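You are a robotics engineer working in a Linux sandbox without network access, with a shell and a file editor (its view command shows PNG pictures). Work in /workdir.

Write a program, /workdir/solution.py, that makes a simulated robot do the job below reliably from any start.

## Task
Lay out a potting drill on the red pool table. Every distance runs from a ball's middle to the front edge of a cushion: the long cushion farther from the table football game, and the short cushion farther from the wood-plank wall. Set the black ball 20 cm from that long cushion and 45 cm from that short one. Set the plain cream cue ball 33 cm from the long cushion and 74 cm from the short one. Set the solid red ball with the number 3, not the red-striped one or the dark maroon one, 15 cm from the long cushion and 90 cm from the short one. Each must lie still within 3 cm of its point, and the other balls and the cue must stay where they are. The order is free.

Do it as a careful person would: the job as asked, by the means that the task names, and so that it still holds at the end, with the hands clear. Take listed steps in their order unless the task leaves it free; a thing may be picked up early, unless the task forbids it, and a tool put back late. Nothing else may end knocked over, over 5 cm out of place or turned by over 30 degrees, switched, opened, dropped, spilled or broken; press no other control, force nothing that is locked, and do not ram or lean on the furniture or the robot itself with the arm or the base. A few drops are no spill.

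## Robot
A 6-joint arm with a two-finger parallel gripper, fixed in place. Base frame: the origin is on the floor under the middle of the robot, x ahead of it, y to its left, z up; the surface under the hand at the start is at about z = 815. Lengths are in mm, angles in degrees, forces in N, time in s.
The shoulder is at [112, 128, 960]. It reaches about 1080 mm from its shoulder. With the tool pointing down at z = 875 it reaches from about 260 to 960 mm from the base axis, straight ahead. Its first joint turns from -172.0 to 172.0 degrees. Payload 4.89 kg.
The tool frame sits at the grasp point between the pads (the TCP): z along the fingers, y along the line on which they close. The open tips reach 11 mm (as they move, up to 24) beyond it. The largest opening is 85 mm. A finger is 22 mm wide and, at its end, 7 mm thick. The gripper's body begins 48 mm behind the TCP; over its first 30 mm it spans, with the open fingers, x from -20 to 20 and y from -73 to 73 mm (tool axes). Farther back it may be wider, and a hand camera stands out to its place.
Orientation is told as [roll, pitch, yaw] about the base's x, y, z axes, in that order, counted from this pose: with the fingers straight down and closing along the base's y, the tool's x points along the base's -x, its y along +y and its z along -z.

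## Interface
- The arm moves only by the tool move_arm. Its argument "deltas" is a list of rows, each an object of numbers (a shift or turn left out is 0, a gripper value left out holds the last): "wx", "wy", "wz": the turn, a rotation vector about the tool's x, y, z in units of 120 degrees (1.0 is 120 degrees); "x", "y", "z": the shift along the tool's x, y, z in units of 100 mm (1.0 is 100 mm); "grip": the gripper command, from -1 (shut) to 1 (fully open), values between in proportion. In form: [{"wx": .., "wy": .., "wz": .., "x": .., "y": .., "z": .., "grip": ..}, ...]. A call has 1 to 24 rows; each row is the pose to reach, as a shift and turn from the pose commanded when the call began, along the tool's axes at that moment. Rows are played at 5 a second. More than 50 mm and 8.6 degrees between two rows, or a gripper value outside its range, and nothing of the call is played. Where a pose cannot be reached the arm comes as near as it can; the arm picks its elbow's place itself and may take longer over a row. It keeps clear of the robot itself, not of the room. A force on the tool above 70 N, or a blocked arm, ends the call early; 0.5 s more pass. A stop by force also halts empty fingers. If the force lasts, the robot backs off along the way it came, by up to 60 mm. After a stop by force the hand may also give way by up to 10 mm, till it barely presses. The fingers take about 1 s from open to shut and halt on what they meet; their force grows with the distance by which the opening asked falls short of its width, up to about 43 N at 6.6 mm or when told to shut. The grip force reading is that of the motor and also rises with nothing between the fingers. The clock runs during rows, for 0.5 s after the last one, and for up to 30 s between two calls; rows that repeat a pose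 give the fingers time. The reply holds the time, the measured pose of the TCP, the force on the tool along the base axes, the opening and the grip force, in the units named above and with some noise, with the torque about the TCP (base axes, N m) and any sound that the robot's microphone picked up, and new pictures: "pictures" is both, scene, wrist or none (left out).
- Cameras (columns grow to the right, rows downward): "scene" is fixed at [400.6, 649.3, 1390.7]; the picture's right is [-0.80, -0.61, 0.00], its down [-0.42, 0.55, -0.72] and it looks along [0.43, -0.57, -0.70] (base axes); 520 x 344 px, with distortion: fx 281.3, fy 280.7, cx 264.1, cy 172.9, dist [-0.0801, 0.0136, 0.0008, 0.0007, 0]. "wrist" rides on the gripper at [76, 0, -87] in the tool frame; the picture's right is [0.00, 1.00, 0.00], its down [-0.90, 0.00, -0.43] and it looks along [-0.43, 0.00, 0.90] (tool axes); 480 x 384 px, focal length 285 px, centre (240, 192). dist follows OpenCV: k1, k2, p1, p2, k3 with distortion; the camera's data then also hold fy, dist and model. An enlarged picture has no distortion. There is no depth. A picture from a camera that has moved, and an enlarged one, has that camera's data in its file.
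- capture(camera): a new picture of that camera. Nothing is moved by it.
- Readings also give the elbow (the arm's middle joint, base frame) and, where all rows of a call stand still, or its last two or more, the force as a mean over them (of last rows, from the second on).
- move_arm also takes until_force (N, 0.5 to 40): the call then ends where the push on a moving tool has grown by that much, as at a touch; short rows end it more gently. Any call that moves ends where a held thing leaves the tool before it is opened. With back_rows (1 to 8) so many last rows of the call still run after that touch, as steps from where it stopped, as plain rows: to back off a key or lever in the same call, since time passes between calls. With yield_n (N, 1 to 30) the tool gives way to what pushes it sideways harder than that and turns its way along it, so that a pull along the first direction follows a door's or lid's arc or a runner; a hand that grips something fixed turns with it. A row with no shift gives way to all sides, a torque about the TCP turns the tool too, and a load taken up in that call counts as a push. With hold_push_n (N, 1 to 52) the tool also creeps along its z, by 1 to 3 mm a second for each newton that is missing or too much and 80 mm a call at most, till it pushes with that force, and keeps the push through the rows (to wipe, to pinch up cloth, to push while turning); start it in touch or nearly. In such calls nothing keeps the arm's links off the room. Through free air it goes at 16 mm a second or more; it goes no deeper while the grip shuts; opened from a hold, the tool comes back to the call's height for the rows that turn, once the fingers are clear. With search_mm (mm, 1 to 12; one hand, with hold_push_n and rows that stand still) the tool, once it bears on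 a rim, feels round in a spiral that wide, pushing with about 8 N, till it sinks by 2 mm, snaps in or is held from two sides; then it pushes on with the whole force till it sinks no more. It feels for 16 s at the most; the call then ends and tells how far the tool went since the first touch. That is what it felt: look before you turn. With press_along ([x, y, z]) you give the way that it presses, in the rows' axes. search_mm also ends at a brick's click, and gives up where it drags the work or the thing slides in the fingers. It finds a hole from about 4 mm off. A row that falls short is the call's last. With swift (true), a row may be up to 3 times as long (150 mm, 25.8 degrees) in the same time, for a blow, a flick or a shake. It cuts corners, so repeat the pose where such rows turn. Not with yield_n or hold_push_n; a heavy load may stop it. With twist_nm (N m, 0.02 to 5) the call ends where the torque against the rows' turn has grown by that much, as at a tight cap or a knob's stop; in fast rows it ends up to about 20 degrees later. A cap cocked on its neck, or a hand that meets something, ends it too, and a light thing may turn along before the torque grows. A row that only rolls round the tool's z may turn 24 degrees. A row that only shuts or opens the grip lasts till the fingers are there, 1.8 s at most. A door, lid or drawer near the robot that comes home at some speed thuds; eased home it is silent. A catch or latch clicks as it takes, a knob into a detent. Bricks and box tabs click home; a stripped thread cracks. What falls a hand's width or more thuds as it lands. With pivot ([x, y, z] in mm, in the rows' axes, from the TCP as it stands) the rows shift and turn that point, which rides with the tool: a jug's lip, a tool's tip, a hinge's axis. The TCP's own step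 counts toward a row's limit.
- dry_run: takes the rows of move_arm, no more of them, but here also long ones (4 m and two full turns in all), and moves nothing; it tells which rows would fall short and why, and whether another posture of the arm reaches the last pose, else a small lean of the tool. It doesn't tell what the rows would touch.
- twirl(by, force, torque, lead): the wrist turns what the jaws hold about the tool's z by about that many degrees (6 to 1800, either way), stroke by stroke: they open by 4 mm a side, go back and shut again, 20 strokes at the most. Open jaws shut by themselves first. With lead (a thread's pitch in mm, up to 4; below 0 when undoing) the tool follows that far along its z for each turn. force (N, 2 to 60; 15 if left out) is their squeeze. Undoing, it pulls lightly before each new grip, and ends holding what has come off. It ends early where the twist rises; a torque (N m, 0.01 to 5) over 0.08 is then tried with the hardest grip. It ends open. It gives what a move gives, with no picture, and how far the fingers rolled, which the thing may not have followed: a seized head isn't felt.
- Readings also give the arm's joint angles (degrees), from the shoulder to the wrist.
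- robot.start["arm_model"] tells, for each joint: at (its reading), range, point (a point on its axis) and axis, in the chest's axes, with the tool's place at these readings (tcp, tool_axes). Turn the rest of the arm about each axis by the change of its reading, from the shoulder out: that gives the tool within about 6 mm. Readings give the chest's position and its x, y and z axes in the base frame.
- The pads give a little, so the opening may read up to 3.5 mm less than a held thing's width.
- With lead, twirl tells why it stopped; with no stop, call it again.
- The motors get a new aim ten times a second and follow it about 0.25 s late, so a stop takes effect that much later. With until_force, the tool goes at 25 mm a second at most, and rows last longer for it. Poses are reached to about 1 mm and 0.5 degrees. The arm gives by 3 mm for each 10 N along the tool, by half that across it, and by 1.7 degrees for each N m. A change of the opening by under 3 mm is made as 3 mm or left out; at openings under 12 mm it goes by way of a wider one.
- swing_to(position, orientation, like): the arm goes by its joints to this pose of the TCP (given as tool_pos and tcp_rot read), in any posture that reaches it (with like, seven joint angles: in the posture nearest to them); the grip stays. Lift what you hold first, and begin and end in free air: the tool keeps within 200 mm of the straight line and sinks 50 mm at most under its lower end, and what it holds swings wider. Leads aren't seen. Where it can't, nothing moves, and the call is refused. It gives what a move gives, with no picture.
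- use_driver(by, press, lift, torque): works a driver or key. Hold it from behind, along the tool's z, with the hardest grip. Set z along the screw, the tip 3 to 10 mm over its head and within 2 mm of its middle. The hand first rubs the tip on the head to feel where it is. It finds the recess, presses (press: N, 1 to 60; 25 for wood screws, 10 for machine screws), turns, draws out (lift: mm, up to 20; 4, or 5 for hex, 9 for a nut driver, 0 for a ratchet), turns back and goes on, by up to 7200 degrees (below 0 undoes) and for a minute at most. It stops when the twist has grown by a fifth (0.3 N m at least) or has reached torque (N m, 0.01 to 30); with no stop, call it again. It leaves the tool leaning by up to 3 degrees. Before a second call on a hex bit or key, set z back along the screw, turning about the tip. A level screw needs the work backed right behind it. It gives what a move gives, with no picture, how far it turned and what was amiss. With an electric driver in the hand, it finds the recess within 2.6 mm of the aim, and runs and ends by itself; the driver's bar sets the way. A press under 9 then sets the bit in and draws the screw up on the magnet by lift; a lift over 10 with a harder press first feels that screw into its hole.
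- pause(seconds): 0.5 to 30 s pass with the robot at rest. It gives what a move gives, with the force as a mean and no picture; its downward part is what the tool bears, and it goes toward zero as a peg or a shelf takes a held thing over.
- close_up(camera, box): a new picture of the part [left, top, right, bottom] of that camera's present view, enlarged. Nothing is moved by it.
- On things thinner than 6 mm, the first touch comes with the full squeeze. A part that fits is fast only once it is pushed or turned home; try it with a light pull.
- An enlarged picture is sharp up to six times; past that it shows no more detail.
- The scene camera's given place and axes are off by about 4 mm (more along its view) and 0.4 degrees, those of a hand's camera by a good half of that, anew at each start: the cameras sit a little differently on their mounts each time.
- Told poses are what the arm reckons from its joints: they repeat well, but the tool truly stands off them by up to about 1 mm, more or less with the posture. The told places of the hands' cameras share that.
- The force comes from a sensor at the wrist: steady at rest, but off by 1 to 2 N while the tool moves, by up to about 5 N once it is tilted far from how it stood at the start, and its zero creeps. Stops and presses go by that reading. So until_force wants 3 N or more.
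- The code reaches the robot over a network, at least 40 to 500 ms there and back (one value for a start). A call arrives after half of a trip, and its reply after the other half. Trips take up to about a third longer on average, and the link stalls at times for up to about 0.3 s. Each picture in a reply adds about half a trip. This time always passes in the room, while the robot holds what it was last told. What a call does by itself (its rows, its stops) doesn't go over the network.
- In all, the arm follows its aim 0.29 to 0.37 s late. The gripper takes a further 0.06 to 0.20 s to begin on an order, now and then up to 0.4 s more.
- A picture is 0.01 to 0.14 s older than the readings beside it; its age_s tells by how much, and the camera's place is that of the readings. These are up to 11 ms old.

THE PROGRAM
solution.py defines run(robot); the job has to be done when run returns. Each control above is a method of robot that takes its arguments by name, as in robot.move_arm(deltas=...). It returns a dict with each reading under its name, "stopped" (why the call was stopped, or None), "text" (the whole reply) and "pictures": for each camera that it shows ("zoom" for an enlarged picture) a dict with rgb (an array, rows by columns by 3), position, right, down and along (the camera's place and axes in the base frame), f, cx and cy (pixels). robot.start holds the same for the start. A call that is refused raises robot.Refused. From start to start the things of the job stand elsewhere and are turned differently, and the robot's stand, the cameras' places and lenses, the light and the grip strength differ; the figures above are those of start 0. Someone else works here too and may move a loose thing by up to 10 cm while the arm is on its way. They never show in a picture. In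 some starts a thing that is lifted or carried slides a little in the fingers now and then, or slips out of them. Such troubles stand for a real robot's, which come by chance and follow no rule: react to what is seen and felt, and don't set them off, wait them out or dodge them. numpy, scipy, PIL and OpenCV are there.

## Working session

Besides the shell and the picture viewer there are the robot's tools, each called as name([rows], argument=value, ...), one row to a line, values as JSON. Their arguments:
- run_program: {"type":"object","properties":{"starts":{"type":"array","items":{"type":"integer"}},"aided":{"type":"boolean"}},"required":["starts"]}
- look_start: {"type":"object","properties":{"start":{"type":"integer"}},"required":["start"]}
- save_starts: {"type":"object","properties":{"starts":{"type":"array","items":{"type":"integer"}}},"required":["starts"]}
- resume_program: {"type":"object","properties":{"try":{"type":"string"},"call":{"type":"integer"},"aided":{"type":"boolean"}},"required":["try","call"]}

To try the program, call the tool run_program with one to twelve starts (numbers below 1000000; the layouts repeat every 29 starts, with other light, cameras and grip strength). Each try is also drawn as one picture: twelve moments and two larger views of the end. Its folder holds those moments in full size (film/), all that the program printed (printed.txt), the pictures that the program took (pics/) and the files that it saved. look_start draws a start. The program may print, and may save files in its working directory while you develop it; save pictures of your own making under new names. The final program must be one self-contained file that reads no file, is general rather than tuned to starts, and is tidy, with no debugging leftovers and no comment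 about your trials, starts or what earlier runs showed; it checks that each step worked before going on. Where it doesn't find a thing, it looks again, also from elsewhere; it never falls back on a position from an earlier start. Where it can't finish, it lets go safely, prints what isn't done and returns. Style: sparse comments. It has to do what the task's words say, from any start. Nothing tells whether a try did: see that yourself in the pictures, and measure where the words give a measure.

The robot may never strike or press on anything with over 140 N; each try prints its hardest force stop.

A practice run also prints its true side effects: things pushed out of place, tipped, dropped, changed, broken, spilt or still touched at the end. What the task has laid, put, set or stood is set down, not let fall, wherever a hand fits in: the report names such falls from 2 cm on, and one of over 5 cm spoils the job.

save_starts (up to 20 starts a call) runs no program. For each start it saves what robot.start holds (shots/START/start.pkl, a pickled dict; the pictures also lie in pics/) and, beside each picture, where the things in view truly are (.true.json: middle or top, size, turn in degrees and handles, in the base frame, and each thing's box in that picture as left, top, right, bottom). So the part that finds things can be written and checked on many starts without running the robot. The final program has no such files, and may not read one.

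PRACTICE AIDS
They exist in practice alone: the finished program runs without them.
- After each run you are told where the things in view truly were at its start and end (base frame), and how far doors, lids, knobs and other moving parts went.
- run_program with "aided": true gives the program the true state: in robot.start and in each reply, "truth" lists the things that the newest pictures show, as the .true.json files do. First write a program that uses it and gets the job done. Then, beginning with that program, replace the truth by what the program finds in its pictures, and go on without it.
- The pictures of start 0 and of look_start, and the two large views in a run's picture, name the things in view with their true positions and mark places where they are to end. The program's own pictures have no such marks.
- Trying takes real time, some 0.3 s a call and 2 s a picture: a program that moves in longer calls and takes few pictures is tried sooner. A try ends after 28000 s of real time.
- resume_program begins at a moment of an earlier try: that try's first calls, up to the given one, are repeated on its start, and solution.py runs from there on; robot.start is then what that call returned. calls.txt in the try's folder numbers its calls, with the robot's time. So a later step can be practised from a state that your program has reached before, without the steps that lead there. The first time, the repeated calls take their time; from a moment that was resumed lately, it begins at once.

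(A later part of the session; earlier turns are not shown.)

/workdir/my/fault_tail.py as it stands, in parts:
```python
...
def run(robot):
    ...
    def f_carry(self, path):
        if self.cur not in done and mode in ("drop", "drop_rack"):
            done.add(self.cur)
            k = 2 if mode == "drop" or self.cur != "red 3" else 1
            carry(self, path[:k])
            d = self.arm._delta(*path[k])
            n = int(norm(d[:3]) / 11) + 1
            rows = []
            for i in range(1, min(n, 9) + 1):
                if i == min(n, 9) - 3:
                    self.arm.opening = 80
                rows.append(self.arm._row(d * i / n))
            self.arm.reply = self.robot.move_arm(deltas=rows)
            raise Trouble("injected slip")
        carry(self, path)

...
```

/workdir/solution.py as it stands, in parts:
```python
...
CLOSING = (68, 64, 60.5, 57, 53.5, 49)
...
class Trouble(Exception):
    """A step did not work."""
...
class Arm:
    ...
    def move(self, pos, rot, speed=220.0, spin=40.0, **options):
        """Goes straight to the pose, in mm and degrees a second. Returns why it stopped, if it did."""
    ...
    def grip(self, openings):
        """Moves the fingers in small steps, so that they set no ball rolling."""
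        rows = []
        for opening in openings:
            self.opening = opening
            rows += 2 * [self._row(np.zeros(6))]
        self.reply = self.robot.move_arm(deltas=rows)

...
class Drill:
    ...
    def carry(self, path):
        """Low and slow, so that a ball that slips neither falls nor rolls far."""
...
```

run_program(starts=[303895,137311,264319,845990,241377,251903,3972,10696,398646,410106,315808,316976])

```text
start 303895: the program ran to its end; ended at 176 s after 93 calls; force stops 0; side effects: none; picture: runs/013_start303895/film.png
truly, at the start (base frame, mm): number eight ball middle [634.0, -59.0, 844.0], turned -106.0 degrees; pool table top [955.0, -484.0, 815.0], turned 180.0 degrees; cue ball middle [820.0, -440.0, 844.0], turned 180.0 degrees; number three ball middle [895.0, 235.0, 844.0], turned -133.0 degrees
truly, at the end (base frame, mm): number eight ball middle [658.0, 59.0, 844.0], turned -96.0 degrees; pool table top [955.0, -484.0, 815.0], turned 180.0 degrees; cue ball middle [789.0, -232.0, 844.0], turned -168.0 degrees; number three ball middle [609.0, -392.0, 844.0], turned -143.0 degrees
The black ball lies 6 mm from its point.
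The red 3 lies 0 mm from its point.
The cue ball lies 2 mm from its point.

start 137311: the program ran to its end; ended at 182 s after 97 calls; force stops 0; side effects: none; picture: runs/013_start137311/film.png
truly, at the start (base frame, mm): number eight ball middle [523.0, -139.0, 844.0], turned 129.0 degrees; pool table top [905.0, -484.0, 815.0], turned 180.0 degrees; cue ball middle [770.0, -440.0, 844.0], turned 180.0 degrees; number three ball middle [845.0, 235.0, 844.0], turned -133.0 degrees; number six ball middle [873.0, 185.0, 844.0], turned -68.0 degrees
truly, at the end (base frame, mm): number eight ball middle [611.0, 55.0, 844.0], turned 149.0 degrees; pool table top [905.0, -484.0, 815.0], turned 180.0 degrees; cue ball middle [741.0, -235.0, 844.0], turned -168.0 degrees; number three ball middle [561.0, -394.0, 844.0], turned -138.0 degrees
The black ball lies 3 mm from its point.
The red 3 lies 4 mm from its point.
The cue ball lies 1 mm from its point.

start 264319: the program ran to its end; ended at 185 s after 96 calls; force stops 0; side effects: none; picture: runs/013_start264319/film.png
truly, at the start (base frame, mm): number eight ball middle [566.0, -108.0, 844.0], turned 73.0 degrees; pool table top [955.0, -434.0, 815.0], turned 180.0 degrees; cue ball middle [820.0, -390.0, 844.0], turned 180.0 degrees; number three ball middle [895.0, 285.0, 844.0], turned -133.0 degrees
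truly, at the end (base frame, mm): number eight ball middle [662.0, 103.0, 844.0], turned 92.0 degrees; pool table top [955.0, -434.0, 815.0], turned 180.0 degrees; cue ball middle [790.0, -187.0, 844.0], turned -168.0 degrees; number three ball middle [612.0, -347.0, 844.0], turned -132.0 degrees
The black ball lies 4 mm from its point.
The red 3 lies 4 mm from its point.
The cue ball lies 1 mm from its point.

start 845990: the program ran to its end; ended at 196 s after 97 calls; force stops 0; side effects: none; picture: runs/013_start845990/film.png
truly, at the start (base frame, mm): number eight ball middle [687.0, -158.0, 844.0], turned -15.0 degrees; pool table top [955.0, -534.0, 815.0], turned 180.0 degrees; cue ball middle [820.0, -490.0, 844.0], turned 180.0 degrees; number three ball middle [895.0, 185.0, 844.0], turned -133.0 degrees; number six ball middle [923.0, 136.0, 844.0], turned -68.0 degrees; number seven ball middle [952.0, 86.0, 844.0], turned -44.0 degrees; number eleven ball middle [952.0, 185.0, 844.0], turned 89.0 degrees
truly, at the end (base frame, mm): number eight ball middle [661.0, 7.0, 844.0], turned -1.0 degrees; pool table top [955.0, -534.0, 815.0], turned 180.0 degrees; cue ball middle [789.0, -283.0, 844.0], turned -169.0 degrees; number three ball middle [609.0, -443.0, 844.0], turned -143.0 degrees
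The black ball lies 1 mm from its point.
The red 3 lies 2 mm from its point.
The cue ball lies 1 mm from its point.

start 241377: the program ran to its end; ended at 171 s after 98 calls; force stops 0; side effects: none; picture: runs/013_start241377/film.png
truly, at the start (base frame, mm): number eight ball middle [568.0, -106.0, 844.0], turned -45.0 degrees; pool table top [905.0, -434.0, 815.0], turned 180.0 degrees; cue ball middle [770.0, -390.0, 844.0], turned 180.0 degrees; number three ball middle [845.0, 285.0, 844.0], turned -133.0 degrees
truly, at the end (base frame, mm): number eight ball middle [611.0, 103.0, 844.0], turned -25.0 degrees; pool table top [905.0, -434.0, 815.0], turned 180.0 degrees; cue ball middle [739.0, -188.0, 844.0], turned -168.0 degrees; number three ball middle [558.0, -347.0, 844.0], turned -142.0 degrees
The black ball lies 5 mm from its point.
The red 3 lies 2 mm from its point.
The cue ball lies 3 mm from its point.

start 251903: the program ran to its end; ended at 185 s after 93 calls; force stops 0; side effects: none; picture: runs/013_start251903/film.png
truly, at the start (base frame, mm): number eight ball middle [642.0, -155.0, 844.0], turned -27.0 degrees; pool table top [955.0, -484.0, 815.0], turned 180.0 degrees; cue ball middle [820.0, -440.0, 844.0], turned 180.0 degrees; number three ball middle [895.0, 235.0, 844.0], turned -133.0 degrees
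truly, at the end (base frame, mm): number eight ball middle [660.0, 57.0, 844.0], turned -8.0 degrees; pool table top [955.0, -484.0, 815.0], turned 180.0 degrees; cue ball middle [790.0, -233.0, 844.0], turned -168.0 degrees; number three ball middle [609.0, -391.0, 844.0], turned -138.0 degrees
The black ball lies 2 mm from its point.
The red 3 lies 1 mm from its point.
The cue ball lies 2 mm from its point.

start 3972: the program ran to its end; ended at 167 s after 97 calls; force stops 0; side effects: none; picture: runs/013_start3972/film.png
truly, at the start (base frame, mm): number eight ball middle [638.0, -181.0, 844.0], turned 141.0 degrees; pool table top [955.0, -534.0, 815.0], turned 180.0 degrees; cue ball middle [820.0, -490.0, 844.0], turned 180.0 degrees; number three ball middle [895.0, 185.0, 844.0], turned -133.0 degrees
truly, at the end (base frame, mm): number eight ball middle [660.0, 7.0, 844.0], turned 157.0 degrees; pool table top [955.0, -534.0, 815.0], turned 180.0 degrees; cue ball middle [790.0, -283.0, 844.0], turned -168.0 degrees; number three ball middle [611.0, -444.0, 844.0], turned -144.0 degrees
The black ball lies 1 mm from its point.
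The red 3 lies 3 mm from its point.
The cue ball lies 2 mm from its point.

start 10696: the program ran to its end; ended at 193 s after 96 calls; force stops 0; side effects: none; picture: runs/013_start10696/film.png
truly, at the start (base frame, mm): number eight ball middle [707.0, -132.0, 844.0], turned 49.0 degrees; pool table top [955.0, -434.0, 815.0], turned 180.0 degrees; cue ball middle [820.0, -390.0, 844.0], turned 180.0 degrees; number three ball middle [895.0, 285.0, 844.0], turned -133.0 degrees
truly, at the end (base frame, mm): number eight ball middle [660.0, 106.0, 844.0], turned 69.0 degrees; pool table top [955.0, -434.0, 815.0], turned 180.0 degrees; cue ball middle [790.0, -182.0, 844.0], turned -168.0 degrees; number three ball middle [610.0, -342.0, 844.0], turned -145.0 degrees
The black ball lies 3 mm from its point.
The red 3 lies 1 mm from its point.
The cue ball lies 2 mm from its point.

start 398646: the program ran to its end; ended at 168 s after 97 calls; force stops 0; side effects: none; picture: runs/013_start398646/film.png
truly, at the start (base frame, mm): number eight ball middle [645.0, -66.0, 844.0], turned 180.0 degrees; pool table top [955.0, -534.0, 815.0], turned 180.0 degrees; cue ball middle [820.0, -490.0, 844.0], turned 180.0 degrees; number three ball middle [895.0, 185.0, 844.0], turned -133.0 degrees
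truly, at the end (base frame, mm): number eight ball middle [660.0, 4.0, 844.0], turned -174.0 degrees; pool table top [955.0, -534.0, 815.0], turned 180.0 degrees; cue ball middle [790.0, -285.0, 844.0], turned -169.0 degrees; number three ball middle [610.0, -445.0, 844.0], turned -135.0 degrees
The black ball lies 4 mm from its point.
The red 3 lies 2 mm from its point.
The cue ball lies 1 mm from its point.

start 410106: the program ran to its end; ended at 184 s after 92 calls; force stops 0; side effects: none; picture: runs/013_start410106/film.png
truly, at the start (base frame, mm): number eight ball middle [584.0, -167.0, 844.0], turned -29.0 degrees; pool table top [905.0, -484.0, 815.0], turned 180.0 degrees; cue ball middle [770.0, -440.0, 844.0], turned 180.0 degrees; number three ball middle [845.0, 235.0, 844.0], turned -133.0 degrees
truly, at the end (base frame, mm): number eight ball middle [610.0, 58.0, 844.0], turned -8.0 degrees; pool table top [905.0, -484.0, 815.0], turned 180.0 degrees; cue ball middle [740.0, -233.0, 844.0], turned -168.0 degrees; number three ball middle [560.0, -392.0, 844.0], turned -142.0 degrees
The black ball lies 1 mm from its point.
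The red 3 lies 2 mm from its point.
The cue ball lies 3 mm from its point.

start 315808: the program ran to its end; ended at 197 s after 96 calls; force stops 0; side effects: none; picture: runs/013_start315808/film.png
truly, at the start (base frame, mm): number eight ball middle [667.0, -80.0, 844.0], turned -12.0 degrees; pool table top [955.0, -434.0, 815.0], turned 180.0 degrees; cue ball middle [820.0, -390.0, 844.0], turned 180.0 degrees; number three ball middle [895.0, 285.0, 844.0], turned -133.0 degrees
truly, at the end (base frame, mm): number eight ball middle [660.0, 106.0, 844.0], turned 3.0 degrees; pool table top [955.0, -434.0, 815.0], turned 180.0 degrees; cue ball middle [790.0, -184.0, 844.0], turned -168.0 degrees; number three ball middle [609.0, -343.0, 844.0], turned -138.0 degrees
The black ball lies 1 mm from its point.
The red 3 lies 2 mm from its point.
The cue ball lies 1 mm from its point.

start 316976: the program ran to its end; ended at 163 s after 93 calls; force stops 0; side effects: none; picture: runs/013_start316976/film.png
truly, at the start (base frame, mm): number eight ball middle [595.0, -87.0, 844.0], turned -63.0 degrees; pool table top [905.0, -534.0, 815.0], turned 180.0 degrees; cue ball middle [770.0, -490.0, 844.0], turned 180.0 degrees; number three ball middle [845.0, 185.0, 844.0], turned -133.0 degrees
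truly, at the end (base frame, mm): number eight ball middle [612.0, 9.0, 844.0], turned -54.0 degrees; pool table top [905.0, -534.0, 815.0], turned 180.0 degrees; cue ball middle [743.0, -281.0, 844.0], turned -169.0 degrees; number three ball middle [560.0, -441.0, 844.0], turned -147.0 degrees
The black ball lies 3 mm from its point.
The red 3 lies 4 mm from its point.
The cue ball lies 4 mm from its point.
```

run_program(starts=[550406,596693,378587,389763,345830,374739,728893,568443,41557,687026,789139,316010])

```text
start 550406: the program ran to its end; ended at 188 s after 93 calls; force stops 0; side effects: none; picture: runs/014_start550406/film.png
truly, at the start (base frame, mm): number eight ball middle [648.0, -185.0, 844.0], turned -166.0 degrees; pool table top [905.0, -534.0, 815.0], turned 180.0 degrees; cue ball middle [770.0, -490.0, 844.0], turned 180.0 degrees; number three ball middle [845.0, 185.0, 844.0], turned -133.0 degrees
truly, at the end (base frame, mm): number eight ball middle [609.0, 5.0, 844.0], turned -150.0 degrees; pool table top [905.0, -534.0, 815.0], turned 180.0 degrees; cue ball middle [741.0, -285.0, 844.0], turned -168.0 degrees; number three ball middle [561.0, -444.0, 844.0], turned -139.0 degrees
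The black ball lies 3 mm from its point.
The red 3 lies 3 mm from its point.
The cue ball lies 2 mm from its point.

start 596693: the program ran to its end; ended at 168 s after 102 calls; force stops 0; side effects: none; picture: runs/014_start596693/film.png
truly, at the start (base frame, mm): number eight ball middle [747.0, -148.0, 844.0], turned -138.0 degrees; pool table top [1005.0, -534.0, 815.0], turned 180.0 degrees; cue ball middle [870.0, -490.0, 844.0], turned 180.0 degrees; number three ball middle [945.0, 185.0, 844.0], turned -133.0 degrees
truly, at the end (base frame, mm): number eight ball middle [712.0, 6.0, 844.0], turned -126.0 degrees; pool table top [1005.0, -534.0, 815.0], turned 180.0 degrees; cue ball middle [841.0, -283.0, 844.0], turned -169.0 degrees; number three ball middle [659.0, -442.0, 844.0], turned -115.0 degrees
The black ball lies 3 mm from its point.
The red 3 lies 1 mm from its point.
The cue ball lies 3 mm from its point.

start 378587: the program ran to its end; ended at 196 s after 93 calls; force stops 0; side effects: none; picture: runs/014_start378587/film.png
truly, at the start (base frame, mm): number eight ball middle [609.0, -175.0, 844.0], turned -154.0 degrees; pool table top [905.0, -534.0, 815.0], turned 180.0 degrees; cue ball middle [770.0, -490.0, 844.0], turned 180.0 degrees; number three ball middle [845.0, 185.0, 844.0], turned -133.0 degrees
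truly, at the end (base frame, mm): number eight ball middle [611.0, 9.0, 844.0], turned -137.0 degrees; pool table top [905.0, -534.0, 815.0], turned 180.0 degrees; cue ball middle [741.0, -281.0, 844.0], turned -168.0 degrees; number three ball middle [561.0, -440.0, 844.0], turned -152.0 degrees
The black ball lies 2 mm from its point.
The red 3 lies 2 mm from its point.
The cue ball lies 4 mm from its point.

start 389763: the program ran to its end; ended at 172 s after 96 calls; force stops 0; side effects: none; picture: runs/014_start389763/film.png
truly, at the start (base frame, mm): number eight ball middle [626.0, -202.0, 844.0], turned 7.0 degrees; pool table top [955.0, -534.0, 815.0], turned 180.0 degrees; cue ball middle [820.0, -490.0, 844.0], turned 180.0 degrees; number three ball middle [895.0, 185.0, 844.0], turned -133.0 degrees; number six ball middle [923.0, 136.0, 844.0], turned -68.0 degrees; number eleven ball middle [952.0, 185.0, 844.0], turned 89.0 degrees
truly, at the end (base frame, mm): number eight ball middle [660.0, 6.0, 844.0], turned 26.0 degrees; pool table top [955.0, -534.0, 815.0], turned 180.0 degrees; cue ball middle [791.0, -283.0, 844.0], turned -169.0 degrees; number three ball middle [609.0, -443.0, 844.0], turned -143.0 degrees
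The black ball lies 1 mm from its point.
The red 3 lies 4 mm from its point.
The cue ball lies 3 mm from its point.

start 345830: the program ran to its end; ended at 174 s after 94 calls; force stops 0; side effects: none; picture: runs/014_start345830/film.png
truly, at the start (base frame, mm): number eight ball middle [695.0, -181.0, 844.0], turned -48.0 degrees; cue ball middle [820.0, -440.0, 844.0], turned 180.0 degrees; number three ball middle [895.0, 235.0, 844.0], turned -133.0 degrees; number seven ball middle [952.0, 136.0, 844.0], turned -44.0 degrees; number twelve ball middle [980.0, 87.0, 844.0], turned 29.0 degrees; number six ball middle [923.0, 186.0, 844.0], turned -68.0 degrees
truly, at the end (base frame, mm): number eight ball middle [659.0, 55.0, 844.0], turned -29.0 degrees; pool table top [955.0, -484.0, 815.0], turned 180.0 degrees; cue ball middle [789.0, -235.0, 844.0], turned -168.0 degrees; number three ball middle [609.0, -393.0, 844.0], turned -139.0 degrees
The black ball lies 3 mm from its point.
The red 3 lies 2 mm from its point.
The cue ball lies 2 mm from its point.

start 374739: the program ran to its end; ended at 210 s after 95 calls; force stops 0; side effects: none; picture: runs/014_start374739/film.png
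truly, at the start (base frame, mm): number eight ball middle [522.0, -110.0, 844.0], turned 74.0 degrees; pool table top [905.0, -484.0, 815.0], turned 180.0 degrees; cue ball middle [770.0, -440.0, 844.0], turned 180.0 degrees; number three ball middle [845.0, 235.0, 844.0], turned -133.0 degrees
truly, at the end (base frame, mm): number eight ball middle [611.0, 57.0, 844.0], turned 91.0 degrees; pool table top [905.0, -484.0, 815.0], turned 180.0 degrees; cue ball middle [740.0, -234.0, 844.0], turned -168.0 degrees; number three ball middle [561.0, -393.0, 844.0], turned -139.0 degrees
The black ball lies 1 mm from its point.
The red 3 lies 2 mm from its point.
The cue ball lies 2 mm from its point.

start 728893: the program ran to its end; ended at 174 s after 96 calls; force stops 0; side effects: none; picture: runs/014_start728893/film.png
truly, at the start (base frame, mm): number eight ball middle [703.0, -55.0, 844.0], turned 48.0 degrees; pool table top [955.0, -434.0, 815.0], turned 180.0 degrees; cue ball middle [820.0, -390.0, 844.0], turned 180.0 degrees; number three ball middle [895.0, 285.0, 844.0], turned -133.0 degrees
truly, at the end (base frame, mm): number eight ball middle [662.0, 107.0, 844.0], turned 61.0 degrees; pool table top [955.0, -434.0, 815.0], turned 180.0 degrees; cue ball middle [790.0, -183.0, 844.0], turned -168.0 degrees; number three ball middle [610.0, -343.0, 844.0], turned -134.0 degrees
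The black ball lies 4 mm from its point.
The red 3 lies 2 mm from its point.
The cue ball lies 1 mm from its point.

start 568443: the program ran to its end; ended at 183 s after 93 calls; force stops 0; side effects: none; picture: runs/014_start568443/film.png
truly, at the start (base frame, mm): number eight ball middle [545.0, -99.0, 844.0], turned 21.0 degrees; pool table top [905.0, -534.0, 815.0], turned 180.0 degrees; cue ball middle [770.0, -490.0, 844.0], turned 180.0 degrees; number three ball middle [845.0, 185.0, 844.0], turned -133.0 degrees
truly, at the end (base frame, mm): number eight ball middle [609.0, 7.0, 844.0], turned 33.0 degrees; pool table top [905.0, -534.0, 815.0], turned 180.0 degrees; cue ball middle [740.0, -282.0, 844.0], turned -168.0 degrees; number three ball middle [559.0, -442.0, 844.0], turned -146.0 degrees
The black ball lies 2 mm from its point.
The red 3 lies 1 mm from its point.
The cue ball lies 1 mm from its point.

start 41557: the program ran to its end; ended at 199 s after 93 calls; force stops 0; side effects: none; picture: runs/014_start41557/film.png
truly, at the start (base frame, mm): number eight ball middle [533.0, -108.0, 844.0], turned -135.0 degrees; pool table top [905.0, -534.0, 815.0], turned 180.0 degrees; cue ball middle [770.0, -490.0, 844.0], turned 180.0 degrees; number three ball middle [845.0, 185.0, 844.0], turned -133.0 degrees; number six ball middle [873.0, 135.0, 844.0], turned -68.0 degrees
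truly, at the end (base frame, mm): number eight ball middle [611.0, 5.0, 844.0], turned -123.0 degrees; pool table top [905.0, -534.0, 815.0], turned 180.0 degrees; cue ball middle [740.0, -285.0, 844.0], turned -168.0 degrees; number three ball middle [561.0, -445.0, 844.0], turned -141.0 degrees
The black ball lies 2 mm from its point.
The red 3 lies 3 mm from its point.
The cue ball lies 1 mm from its point.

start 687026: the program ran to its end; ended at 171 s after 93 calls; force stops 0; side effects: none; picture: runs/014_start687026/film.png
truly, at the start (base frame, mm): number eight ball middle [607.0, -76.0, 844.0], turned -151.0 degrees; pool table top [955.0, -484.0, 815.0], turned 180.0 degrees; cue ball middle [820.0, -440.0, 844.0], turned 180.0 degrees; number three ball middle [895.0, 235.0, 844.0], turned -133.0 degrees; number six ball middle [923.0, 185.0, 844.0], turned -68.0 degrees; number seven ball middle [952.0, 136.0, 844.0], turned -44.0 degrees; number eleven ball middle [952.0, 235.0, 844.0], turned 89.0 degrees; number twelve ball middle [980.0, 86.0, 844.0], turned 29.0 degrees; number fourteen ball middle [980.0, 185.0, 844.0], turned 17.0 degrees
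truly, at the end (base frame, mm): number eight ball middle [659.0, 58.0, 844.0], turned -139.0 degrees; pool table top [955.0, -484.0, 815.0], turned 180.0 degrees; cue ball middle [790.0, -234.0, 844.0], turned -168.0 degrees; number three ball middle [608.0, -392.0, 844.0], turned -140.0 degrees
The black ball lies 3 mm from its point.
The red 3 lies 1 mm from its point.
The cue ball lies 2 mm from its point.

start 789139: the program ran to its end; ended at 176 s after 94 calls; force stops 0; side effects: none; picture: runs/014_start789139/film.png
truly, at the start (base frame, mm): number eight ball middle [698.0, -82.0, 844.0], turned 61.0 degrees; pool table top [955.0, -484.0, 815.0], turned 180.0 degrees; cue ball middle [820.0, -440.0, 844.0], turned 180.0 degrees; number three ball middle [895.0, 235.0, 844.0], turned -133.0 degrees
truly, at the end (base frame, mm): number eight ball middle [661.0, 60.0, 844.0], turned 72.0 degrees; pool table top [955.0, -484.0, 815.0], turned 180.0 degrees; cue ball middle [790.0, -230.0, 844.0], turned -168.0 degrees; number three ball middle [609.0, -389.0, 844.0], turned -139.0 degrees
The black ball lies 6 mm from its point.
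The red 3 lies 3 mm from its point.
The cue ball lies 3 mm from its point.

start 316010: the program ran to its end; ended at 193 s after 105 calls; force stops 0; side effects: none; picture: runs/014_start316010/film.png
truly, at the start (base frame, mm): number eight ball middle [727.0, -117.0, 844.0], turned -83.0 degrees; pool table top [1005.0, -534.0, 815.0], turned 180.0 degrees; cue ball middle [870.0, -490.0, 844.0], turned 180.0 degrees; number three ball middle [945.0, 185.0, 844.0], turned -133.0 degrees
truly, at the end (base frame, mm): number eight ball middle [712.0, 4.0, 844.0], turned -73.0 degrees; pool table top [1005.0, -534.0, 815.0], turned 180.0 degrees; cue ball middle [840.0, -286.0, 844.0], turned -168.0 degrees; number three ball middle [658.0, -445.0, 844.0], turned -115.0 degrees
The black ball lies 1 mm from its point.
The red 3 lies 3 mm from its point.
The cue ball lies 3 mm from its point.
```

run_program(starts=[277494,501972,124375,631280,573320,6993,642781,126047,589659,675942,582271,914282])

```text
start 277494: the program ran to its end; ended at 168 s after 93 calls; force stops 0; side effects: none; picture: runs/015_start277494/film.png
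truly, at the start (base frame, mm): number eight ball middle [656.0, -180.0, 844.0], turned -140.0 degrees; pool table top [955.0, -484.0, 815.0], turned 180.0 degrees; cue ball middle [820.0, -440.0, 844.0], turned 180.0 degrees; number three ball middle [895.0, 235.0, 844.0], turned -133.0 degrees
truly, at the end (base frame, mm): number eight ball middle [660.0, 55.0, 844.0], turned -119.0 degrees; pool table top [955.0, -484.0, 815.0], turned 180.0 degrees; cue ball middle [790.0, -235.0, 844.0], turned -169.0 degrees; number three ball middle [610.0, -394.0, 844.0], turned -134.0 degrees
The black ball lies 1 mm from its point.
The red 3 lies 1 mm from its point.
The cue ball lies 2 mm from its point.

start 501972: the program ran to its end; ended at 194 s after 93 calls; force stops 0; side effects: none; picture: runs/015_start501972/film.png
truly, at the start (base frame, mm): number eight ball middle [671.0, -118.0, 844.0], turned -32.0 degrees; pool table top [955.0, -484.0, 815.0], turned 180.0 degrees; cue ball middle [820.0, -440.0, 844.0], turned 180.0 degrees; number three ball middle [895.0, 235.0, 844.0], turned -133.0 degrees
truly, at the end (base frame, mm): number eight ball middle [660.0, 56.0, 844.0], turned -17.0 degrees; pool table top [955.0, -484.0, 815.0], turned 180.0 degrees; cue ball middle [789.0, -234.0, 844.0], turned -169.0 degrees; number three ball middle [608.0, -393.0, 844.0], turned -141.0 degrees
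The black ball lies 2 mm from its point.
The red 3 lies 5 mm from its point.
The cue ball lies 3 mm from its point.

start 124375: the program ran to its end; ended at 188 s after 94 calls; force stops 0; side effects: none; picture: runs/015_start124375/film.png
truly, at the start (base frame, mm): number eight ball middle [609.0, -37.0, 844.0], turned -48.0 degrees; pool table top [955.0, -434.0, 815.0], turned 180.0 degrees; cue ball middle [820.0, -390.0, 844.0], turned 180.0 degrees; number three ball middle [895.0, 285.0, 844.0], turned -133.0 degrees
truly, at the end (base frame, mm): number eight ball middle [658.0, 105.0, 844.0], turned -35.0 degrees; pool table top [955.0, -434.0, 815.0], turned 180.0 degrees; cue ball middle [789.0, -185.0, 844.0], turned -168.0 degrees; number three ball middle [609.0, -344.0, 844.0], turned -119.0 degrees
The black ball lies 3 mm from its point.
The red 3 lies 5 mm from its point.
The cue ball lies 3 mm from its point.

start 631280: the program ran to its end; ended at 174 s after 102 calls; force stops 0; side effects: none; picture: runs/015_start631280/film.png
truly, at the start (base frame, mm): number eight ball middle [747.0, -115.0, 844.0], turned 90.0 degrees; pool table top [1005.0, -534.0, 815.0], turned 180.0 degrees; cue ball middle [870.0, -490.0, 844.0], turned 180.0 degrees; number three ball middle [945.0, 185.0, 844.0], turned -133.0 degrees
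truly, at the end (base frame, mm): number eight ball middle [712.0, 4.0, 844.0], turned 99.0 degrees; pool table top [1005.0, -534.0, 815.0], turned 180.0 degrees; cue ball middle [840.0, -286.0, 844.0], turned -169.0 degrees; number three ball middle [659.0, -445.0, 844.0], turned -120.0 degrees
The black ball lies 2 mm from its point.
The red 3 lies 4 mm from its point.
The cue ball lies 4 mm from its point.

start 573320: the program ran to its end; ended at 179 s after 92 calls; force stops 0; side effects: none; picture: runs/015_start573320/film.png
truly, at the start (base frame, mm): number eight ball middle [534.0, -126.0, 844.0], turned 107.0 degrees; pool table top [905.0, -484.0, 815.0], turned 180.0 degrees; cue ball middle [770.0, -440.0, 844.0], turned 180.0 degrees; number three ball middle [845.0, 235.0, 844.0], turned -133.0 degrees; number seven ball middle [902.0, 136.0, 844.0], turned -44.0 degrees; number six ball middle [873.0, 186.0, 844.0], turned -68.0 degrees; number twelve ball middle [930.0, 87.0, 844.0], turned 29.0 degrees; number fifteen ball middle [959.0, 37.0, 844.0], turned 54.0 degrees
truly, at the end (base frame, mm): number eight ball middle [611.0, 56.0, 844.0], turned 125.0 degrees; pool table top [905.0, -484.0, 815.0], turned 180.0 degrees; cue ball middle [739.0, -235.0, 844.0], turned -168.0 degrees; number three ball middle [558.0, -394.0, 844.0], turned -142.0 degrees
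The black ball lies 1 mm from its point.
The red 3 lies 2 mm from its point.
The cue ball lies 2 mm from its point.

start 6993: the program ran to its end; ended at 172 s after 93 calls; force stops 0; side effects: none; picture: runs/015_start6993/film.png
truly, at the start (base frame, mm): number eight ball middle [634.0, -59.0, 844.0], turned -106.0 degrees; pool table top [955.0, -484.0, 815.0], turned 180.0 degrees; cue ball middle [820.0, -440.0, 844.0], turned 180.0 degrees; number three ball middle [895.0, 235.0, 844.0], turned -133.0 degrees; number six ball middle [923.0, 185.0, 844.0], turned -68.0 degrees
truly, at the end (base frame, mm): number eight ball middle [662.0, 55.0, 844.0], turned -96.0 degrees; pool table top [955.0, -484.0, 815.0], turned 180.0 degrees; cue ball middle [790.0, -234.0, 844.0], turned -168.0 degrees; number three ball middle [612.0, -394.0, 844.0], turned -133.0 degrees
The black ball lies 5 mm from its point.
The red 3 lies 3 mm from its point.
The cue ball lies 2 mm from its point.

start 642781: the program ran to its end; ended at 186 s after 92 calls; force stops 0; side effects: none; picture: runs/015_start642781/film.png
truly, at the start (base frame, mm): number eight ball middle [523.0, -139.0, 844.0], turned 129.0 degrees; pool table top [905.0, -484.0, 815.0], turned 180.0 degrees; cue ball middle [770.0, -440.0, 844.0], turned 180.0 degrees; number three ball middle [845.0, 235.0, 844.0], turned -133.0 degrees
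truly, at the end (base frame, mm): number eight ball middle [612.0, 55.0, 844.0], turned 150.0 degrees; pool table top [905.0, -484.0, 815.0], turned 180.0 degrees; cue ball middle [740.0, -236.0, 844.0], turned -168.0 degrees; number three ball middle [559.0, -396.0, 844.0], turned -134.0 degrees
The black ball lies 2 mm from its point.
The red 3 lies 1 mm from its point.
The cue ball lies 2 mm from its point.

start 126047: the program ran to its end; ended at 172 s after 94 calls; force stops 0; side effects: none; picture: runs/015_start126047/film.png
truly, at the start (base frame, mm): number eight ball middle [566.0, -108.0, 844.0], turned 73.0 degrees; pool table top [955.0, -434.0, 815.0], turned 180.0 degrees; cue ball middle [820.0, -390.0, 844.0], turned 180.0 degrees; number three ball middle [895.0, 285.0, 844.0], turned -133.0 degrees
truly, at the end (base frame, mm): number eight ball middle [659.0, 108.0, 844.0], turned 93.0 degrees; pool table top [955.0, -434.0, 815.0], turned 180.0 degrees; cue ball middle [789.0, -183.0, 844.0], turned -167.0 degrees; number three ball middle [607.0, -342.0, 844.0], turned -132.0 degrees
The black ball lies 5 mm from its point.
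The red 3 lies 2 mm from its point.
The cue ball lies 2 mm from its point.

start 589659: the program ran to its end; ended at 190 s after 97 calls; force stops 0; side effects: none; picture: runs/015_start589659/film.png
truly, at the start (base frame, mm): number eight ball middle [687.0, -158.0, 844.0], turned -15.0 degrees; pool table top [955.0, -534.0, 815.0], turned 180.0 degrees; cue ball middle [820.0, -490.0, 844.0], turned 180.0 degrees; number three ball middle [895.0, 185.0, 844.0], turned -133.0 degrees
truly, at the end (base frame, mm): number eight ball middle [659.0, 6.0, 844.0], turned -1.0 degrees; pool table top [955.0, -534.0, 815.0], turned 180.0 degrees; cue ball middle [789.0, -283.0, 844.0], turned -169.0 degrees; number three ball middle [609.0, -442.0, 844.0], turned -144.0 degrees
The black ball lies 0 mm from its point.
The red 3 lies 1 mm from its point.
The cue ball lies 1 mm from its point.

start 675942: the program ran to its end; ended at 180 s after 98 calls; force stops 0; side effects: none; picture: runs/015_start675942/film.png
truly, at the start (base frame, mm): number eight ball middle [568.0, -106.0, 844.0], turned -45.0 degrees; pool table top [905.0, -434.0, 815.0], turned 180.0 degrees; cue ball middle [770.0, -390.0, 844.0], turned 180.0 degrees; number three ball middle [845.0, 285.0, 844.0], turned -133.0 degrees
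truly, at the end (base frame, mm): number eight ball middle [611.0, 104.0, 844.0], turned -24.0 degrees; pool table top [905.0, -434.0, 815.0], turned 180.0 degrees; cue ball middle [740.0, -186.0, 844.0], turned -167.0 degrees; number three ball middle [559.0, -346.0, 844.0], turned -136.0 degrees
The black ball lies 4 mm from its point.
The red 3 lies 3 mm from its point.
The cue ball lies 2 mm from its point.

start 582271: the program ran to its end; ended at 166 s after 94 calls; force stops 0; side effects: none; picture: runs/015_start582271/film.png
truly, at the start (base frame, mm): number eight ball middle [642.0, -155.0, 844.0], turned -27.0 degrees; pool table top [955.0, -484.0, 815.0], turned 180.0 degrees; cue ball middle [820.0, -440.0, 844.0], turned 180.0 degrees; number three ball middle [895.0, 235.0, 844.0], turned -133.0 degrees
truly, at the end (base frame, mm): number eight ball middle [661.0, 54.0, 844.0], turned -9.0 degrees; pool table top [955.0, -484.0, 815.0], turned 180.0 degrees; cue ball middle [789.0, -234.0, 844.0], turned -168.0 degrees; number three ball middle [608.0, -393.0, 844.0], turned -141.0 degrees
The black ball lies 4 mm from its point.
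The red 3 lies 1 mm from its point.
The cue ball lies 1 mm from its point.

start 914282: the program ran to its end; ended at 196 s after 96 calls; force stops 0; side effects: none; picture: runs/015_start914282/film.png
truly, at the start (base frame, mm): number eight ball middle [638.0, -181.0, 844.0], turned 141.0 degrees; pool table top [955.0, -534.0, 815.0], turned 180.0 degrees; cue ball middle [820.0, -490.0, 844.0], turned 180.0 degrees; number three ball middle [895.0, 185.0, 844.0], turned -133.0 degrees
truly, at the end (base frame, mm): number eight ball middle [661.0, 4.0, 844.0], turned 157.0 degrees; pool table top [955.0, -534.0, 815.0], turned 180.0 degrees; cue ball middle [792.0, -286.0, 844.0], turned -169.0 degrees; number three ball middle [611.0, -445.0, 844.0], turned -141.0 degrees
The black ball lies 6 mm from its point.
The red 3 lies 3 mm from its point.
The cue ball lies 2 mm from its point.
```

```bash
cd /workdir && cmp solution.py runs/015_start914282/solution.py && cp solution.py my/final.py && python - <<'EOF'
t=open('my/fault_tail.py').read()
t=t.replace('''            raise Trouble("injected slip")''','''            self.arm.move(self.arm.pos + (0, 0, 35), self.arm.rot, speed=55)
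            self.arm.grip(CLOSING)
            print("injected slip")
            return carry(self, [(self.arm.pos + (0, 0, 5), self.arm.rot)])''')
open('my/fault_tail.py','w').write(t)
EOF
cat my/final.py my/dev_tail.py my/fault_tail.py > solution.py
```

```text
(no output)
```

run_program(starts=[14,16,17,24], aided=true)

```text
start 14: the program ran to its end; ended at 278 s after 151 calls; force stops 0; side effects: none; picture: runs/016_start14/film.png
truly, at the start (base frame, mm): number eight ball middle [545.0, -99.0, 844.0], turned 21.0 degrees; pool table top [905.0, -534.0, 815.0], turned 180.0 degrees; cue ball middle [770.0, -490.0, 844.0], turned 180.0 degrees; number three ball middle [845.0, 185.0, 844.0], turned -133.0 degrees
truly, at the end (base frame, mm): number eight ball middle [610.0, 6.0, 844.0], turned 29.0 degrees; pool table top [905.0, -534.0, 815.0], turned 180.0 degrees; cue ball middle [739.0, -284.0, 844.0], turned -173.0 degrees; number three ball middle [558.0, -443.0, 844.0], turned -166.0 degrees
MODE drop
injected slip
black ball: the ball slipped out
injected slip
red 3: the ball slipped out
injected slip
cue ball: the ball slipped out
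The black ball lies 2 mm from its point.
The red 3 lies 2 mm from its point.
The cue ball lies 1 mm from its point.

start 16: the program ran to its end; ended at 243 s after 117 calls; force stops 0; side effects: none; picture: runs/016_start16/film.png
truly, at the start (base frame, mm): number eight ball middle [607.0, -76.0, 844.0], turned -151.0 degrees; pool table top [955.0, -484.0, 815.0], turned 180.0 degrees; cue ball middle [820.0, -440.0, 844.0], turned 180.0 degrees; number three ball middle [895.0, 235.0, 844.0], turned -133.0 degrees
truly, at the end (base frame, mm): number eight ball middle [661.0, 58.0, 844.0], turned -140.0 degrees; pool table top [955.0, -484.0, 815.0], turned 180.0 degrees; cue ball middle [790.0, -233.0, 844.0], turned -170.0 degrees; number three ball middle [610.0, -392.0, 844.0], turned -142.0 degrees
MODE land
black ball: the arm did not arrive (stopped in row 7: the force on the tool changed by as much as was asked; the commanded pose now lies on the row's line, as far along as the tool got)
cue ball: the ball is not between the fingers
The black ball lies 4 mm from its point.
The red 3 lies 3 mm from its point.
The cue ball lies 2 mm from its point.

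start 17: the program ran to its end; ended at 182 s after 95 calls; force stops 0; side effects: none; picture: runs/016_start17/film.png
truly, at the start (base frame, mm): number eight ball middle [584.0, -167.0, 844.0], turned -29.0 degrees; pool table top [905.0, -484.0, 815.0], turned 180.0 degrees; cue ball middle [770.0, -440.0, 844.0], turned 180.0 degrees; number three ball middle [845.0, 235.0, 844.0], turned -133.0 degrees
truly, at the end (base frame, mm): number eight ball middle [610.0, 54.0, 844.0], turned -8.0 degrees; pool table top [905.0, -484.0, 815.0], turned 180.0 degrees; cue ball middle [740.0, -236.0, 844.0], turned -168.0 degrees; number three ball middle [559.0, -395.0, 844.0], turned -146.0 degrees
MODE stale
The black ball lies 4 mm from its point.
The red 3 lies 1 mm from its point.
The cue ball lies 2 mm from its point.

start 24: the program ran to its end; ended at 286 s after 152 calls; force stops 0; side effects: none; picture: runs/016_start24/film.png
truly, at the start (base frame, mm): number eight ball middle [707.0, -132.0, 844.0], turned 49.0 degrees; pool table top [955.0, -434.0, 815.0], turned 180.0 degrees; cue ball middle [820.0, -390.0, 844.0], turned 180.0 degrees; number three ball middle [895.0, 285.0, 844.0], turned -133.0 degrees; number six ball middle [923.0, 236.0, 844.0], turned -68.0 degrees; number seven ball middle [952.0, 186.0, 844.0], turned -44.0 degrees; number twelve ball middle [980.0, 137.0, 844.0], turned 29.0 degrees
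truly, at the end (base frame, mm): number eight ball middle [661.0, 106.0, 844.0], turned 64.0 degrees; pool table top [955.0, -434.0, 815.0], turned 180.0 degrees; cue ball middle [791.0, -185.0, 844.0], turned -174.0 degrees; number three ball middle [608.0, -344.0, 844.0], turned -172.0 degrees
MODE drop_rack
injected slip
black ball: the ball slipped out
injected slip
red 3: the ball slipped out
injected slip
cue ball: the ball slipped out
The black ball lies 3 mm from its point.
The red 3 lies 2 mm from its point.
The cue ball lies 1 mm from its point.
```

```bash
cd /workdir && cp my/final.py solution.py && cmp solution.py runs/015_start914282/solution.py && echo restored
```

```text
restored
```

View /workdir/runs/015_start914282/film.png

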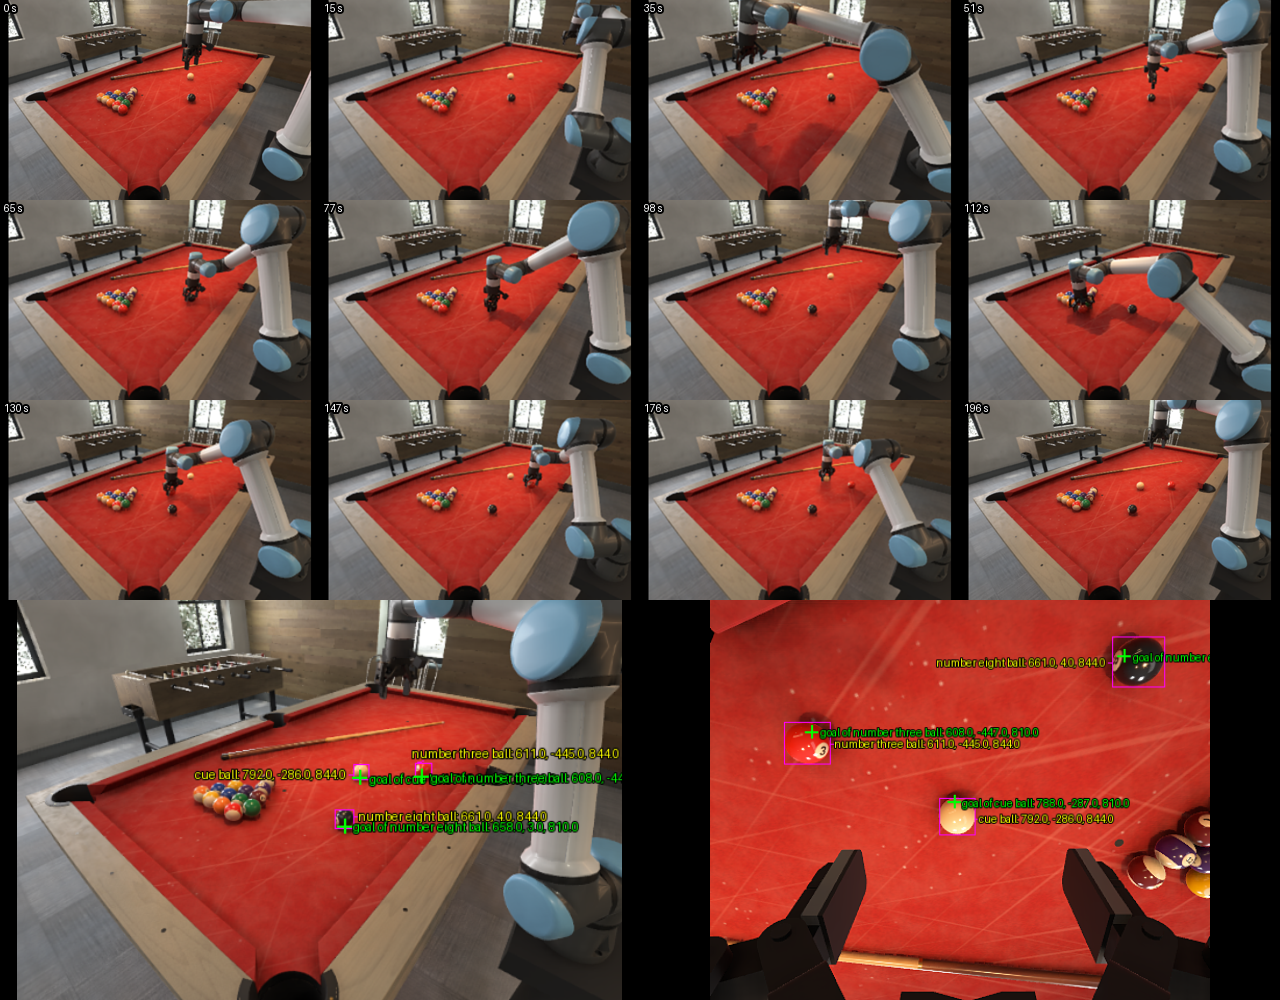

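run_program(starts=[70001,480113,999331,222222])

```text
start 70001: the program ran to its end; ended at 172 s after 94 calls; force stops 0; side effects: none; picture: runs/017_start70001/film.png
truly, at the start (base frame, mm): number eight ball middle [707.0, -132.0, 844.0], turned 49.0 degrees; pool table top [955.0, -434.0, 815.0], turned 180.0 degrees; cue ball middle [820.0, -390.0, 844.0], turned 180.0 degrees; number three ball middle [895.0, 285.0, 844.0], turned -133.0 degrees
truly, at the end (base frame, mm): number eight ball middle [659.0, 107.0, 844.0], turned 69.0 degrees; pool table top [955.0, -434.0, 815.0], turned 180.0 degrees; cue ball middle [789.0, -183.0, 844.0], turned -167.0 degrees; number three ball middle [608.0, -342.0, 844.0], turned -130.0 degrees
The black ball lies 3 mm from its point.
The red 3 lies 2 mm from its point.
The cue ball lies 2 mm from its point.

start 480113: the program ran to its end; ended at 169 s after 106 calls; force stops 0; side effects: none; picture: runs/017_start480113/film.png
truly, at the start (base frame, mm): number eight ball middle [747.0, -148.0, 844.0], turned -138.0 degrees; pool table top [1005.0, -534.0, 815.0], turned 180.0 degrees; cue ball middle [870.0, -490.0, 844.0], turned 180.0 degrees; number three ball middle [945.0, 185.0, 844.0], turned -133.0 degrees
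truly, at the end (base frame, mm): number eight ball middle [711.0, 5.0, 844.0], turned -126.0 degrees; pool table top [1005.0, -534.0, 815.0], turned 180.0 degrees; cue ball middle [840.0, -286.0, 844.0], turned -168.0 degrees; number three ball middle [660.0, -445.0, 844.0], turned -115.0 degrees
The black ball lies 1 mm from its point.
The red 3 lies 1 mm from its point.
The cue ball lies 1 mm from its point.

start 999331: the program ran to its end; ended at 160 s after 93 calls; force stops 0; side effects: none; picture: runs/017_start999331/film.png
truly, at the start (base frame, mm): number eight ball middle [698.0, -82.0, 844.0], turned 61.0 degrees; cue ball middle [820.0, -440.0, 844.0], turned 180.0 degrees; number three ball middle [895.0, 235.0, 844.0], turned -133.0 degrees
truly, at the end (base frame, mm): number eight ball middle [660.0, 59.0, 844.0], turned 72.0 degrees; pool table top [955.0, -484.0, 815.0], turned 180.0 degrees; cue ball middle [789.0, -231.0, 844.0], turned -168.0 degrees; number three ball middle [610.0, -391.0, 844.0], turned -140.0 degrees
The black ball lies 5 mm from its point.
The red 3 lies 2 mm from its point.
The cue ball lies 2 mm from its point.

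start 222222: the program ran to its end; ended at 165 s after 94 calls; force stops 0; side effects: none; picture: runs/017_start222222/film.png
truly, at the start (base frame, mm): number eight ball middle [707.0, -132.0, 844.0], turned 49.0 degrees; pool table top [955.0, -434.0, 815.0], turned 180.0 degrees; cue ball middle [820.0, -390.0, 844.0], turned 180.0 degrees; number three ball middle [895.0, 285.0, 844.0], turned -133.0 degrees
truly, at the end (base frame, mm): number eight ball middle [661.0, 106.0, 844.0], turned 69.0 degrees; pool table top [955.0, -434.0, 815.0], turned 180.0 degrees; cue ball middle [791.0, -183.0, 844.0], turned -167.0 degrees; number three ball middle [608.0, -342.0, 844.0], turned -132.0 degrees
The black ball lies 3 mm from its point.
The red 3 lies 1 mm from its point.
The cue ball lies 3 mm from its point.
```

```bash
cd /workdir && cmp solution.py my/final.py && grep -nE 'open\(|pickle|truth|imwrite' solution.py; echo "checked"
```

```text
checked
```

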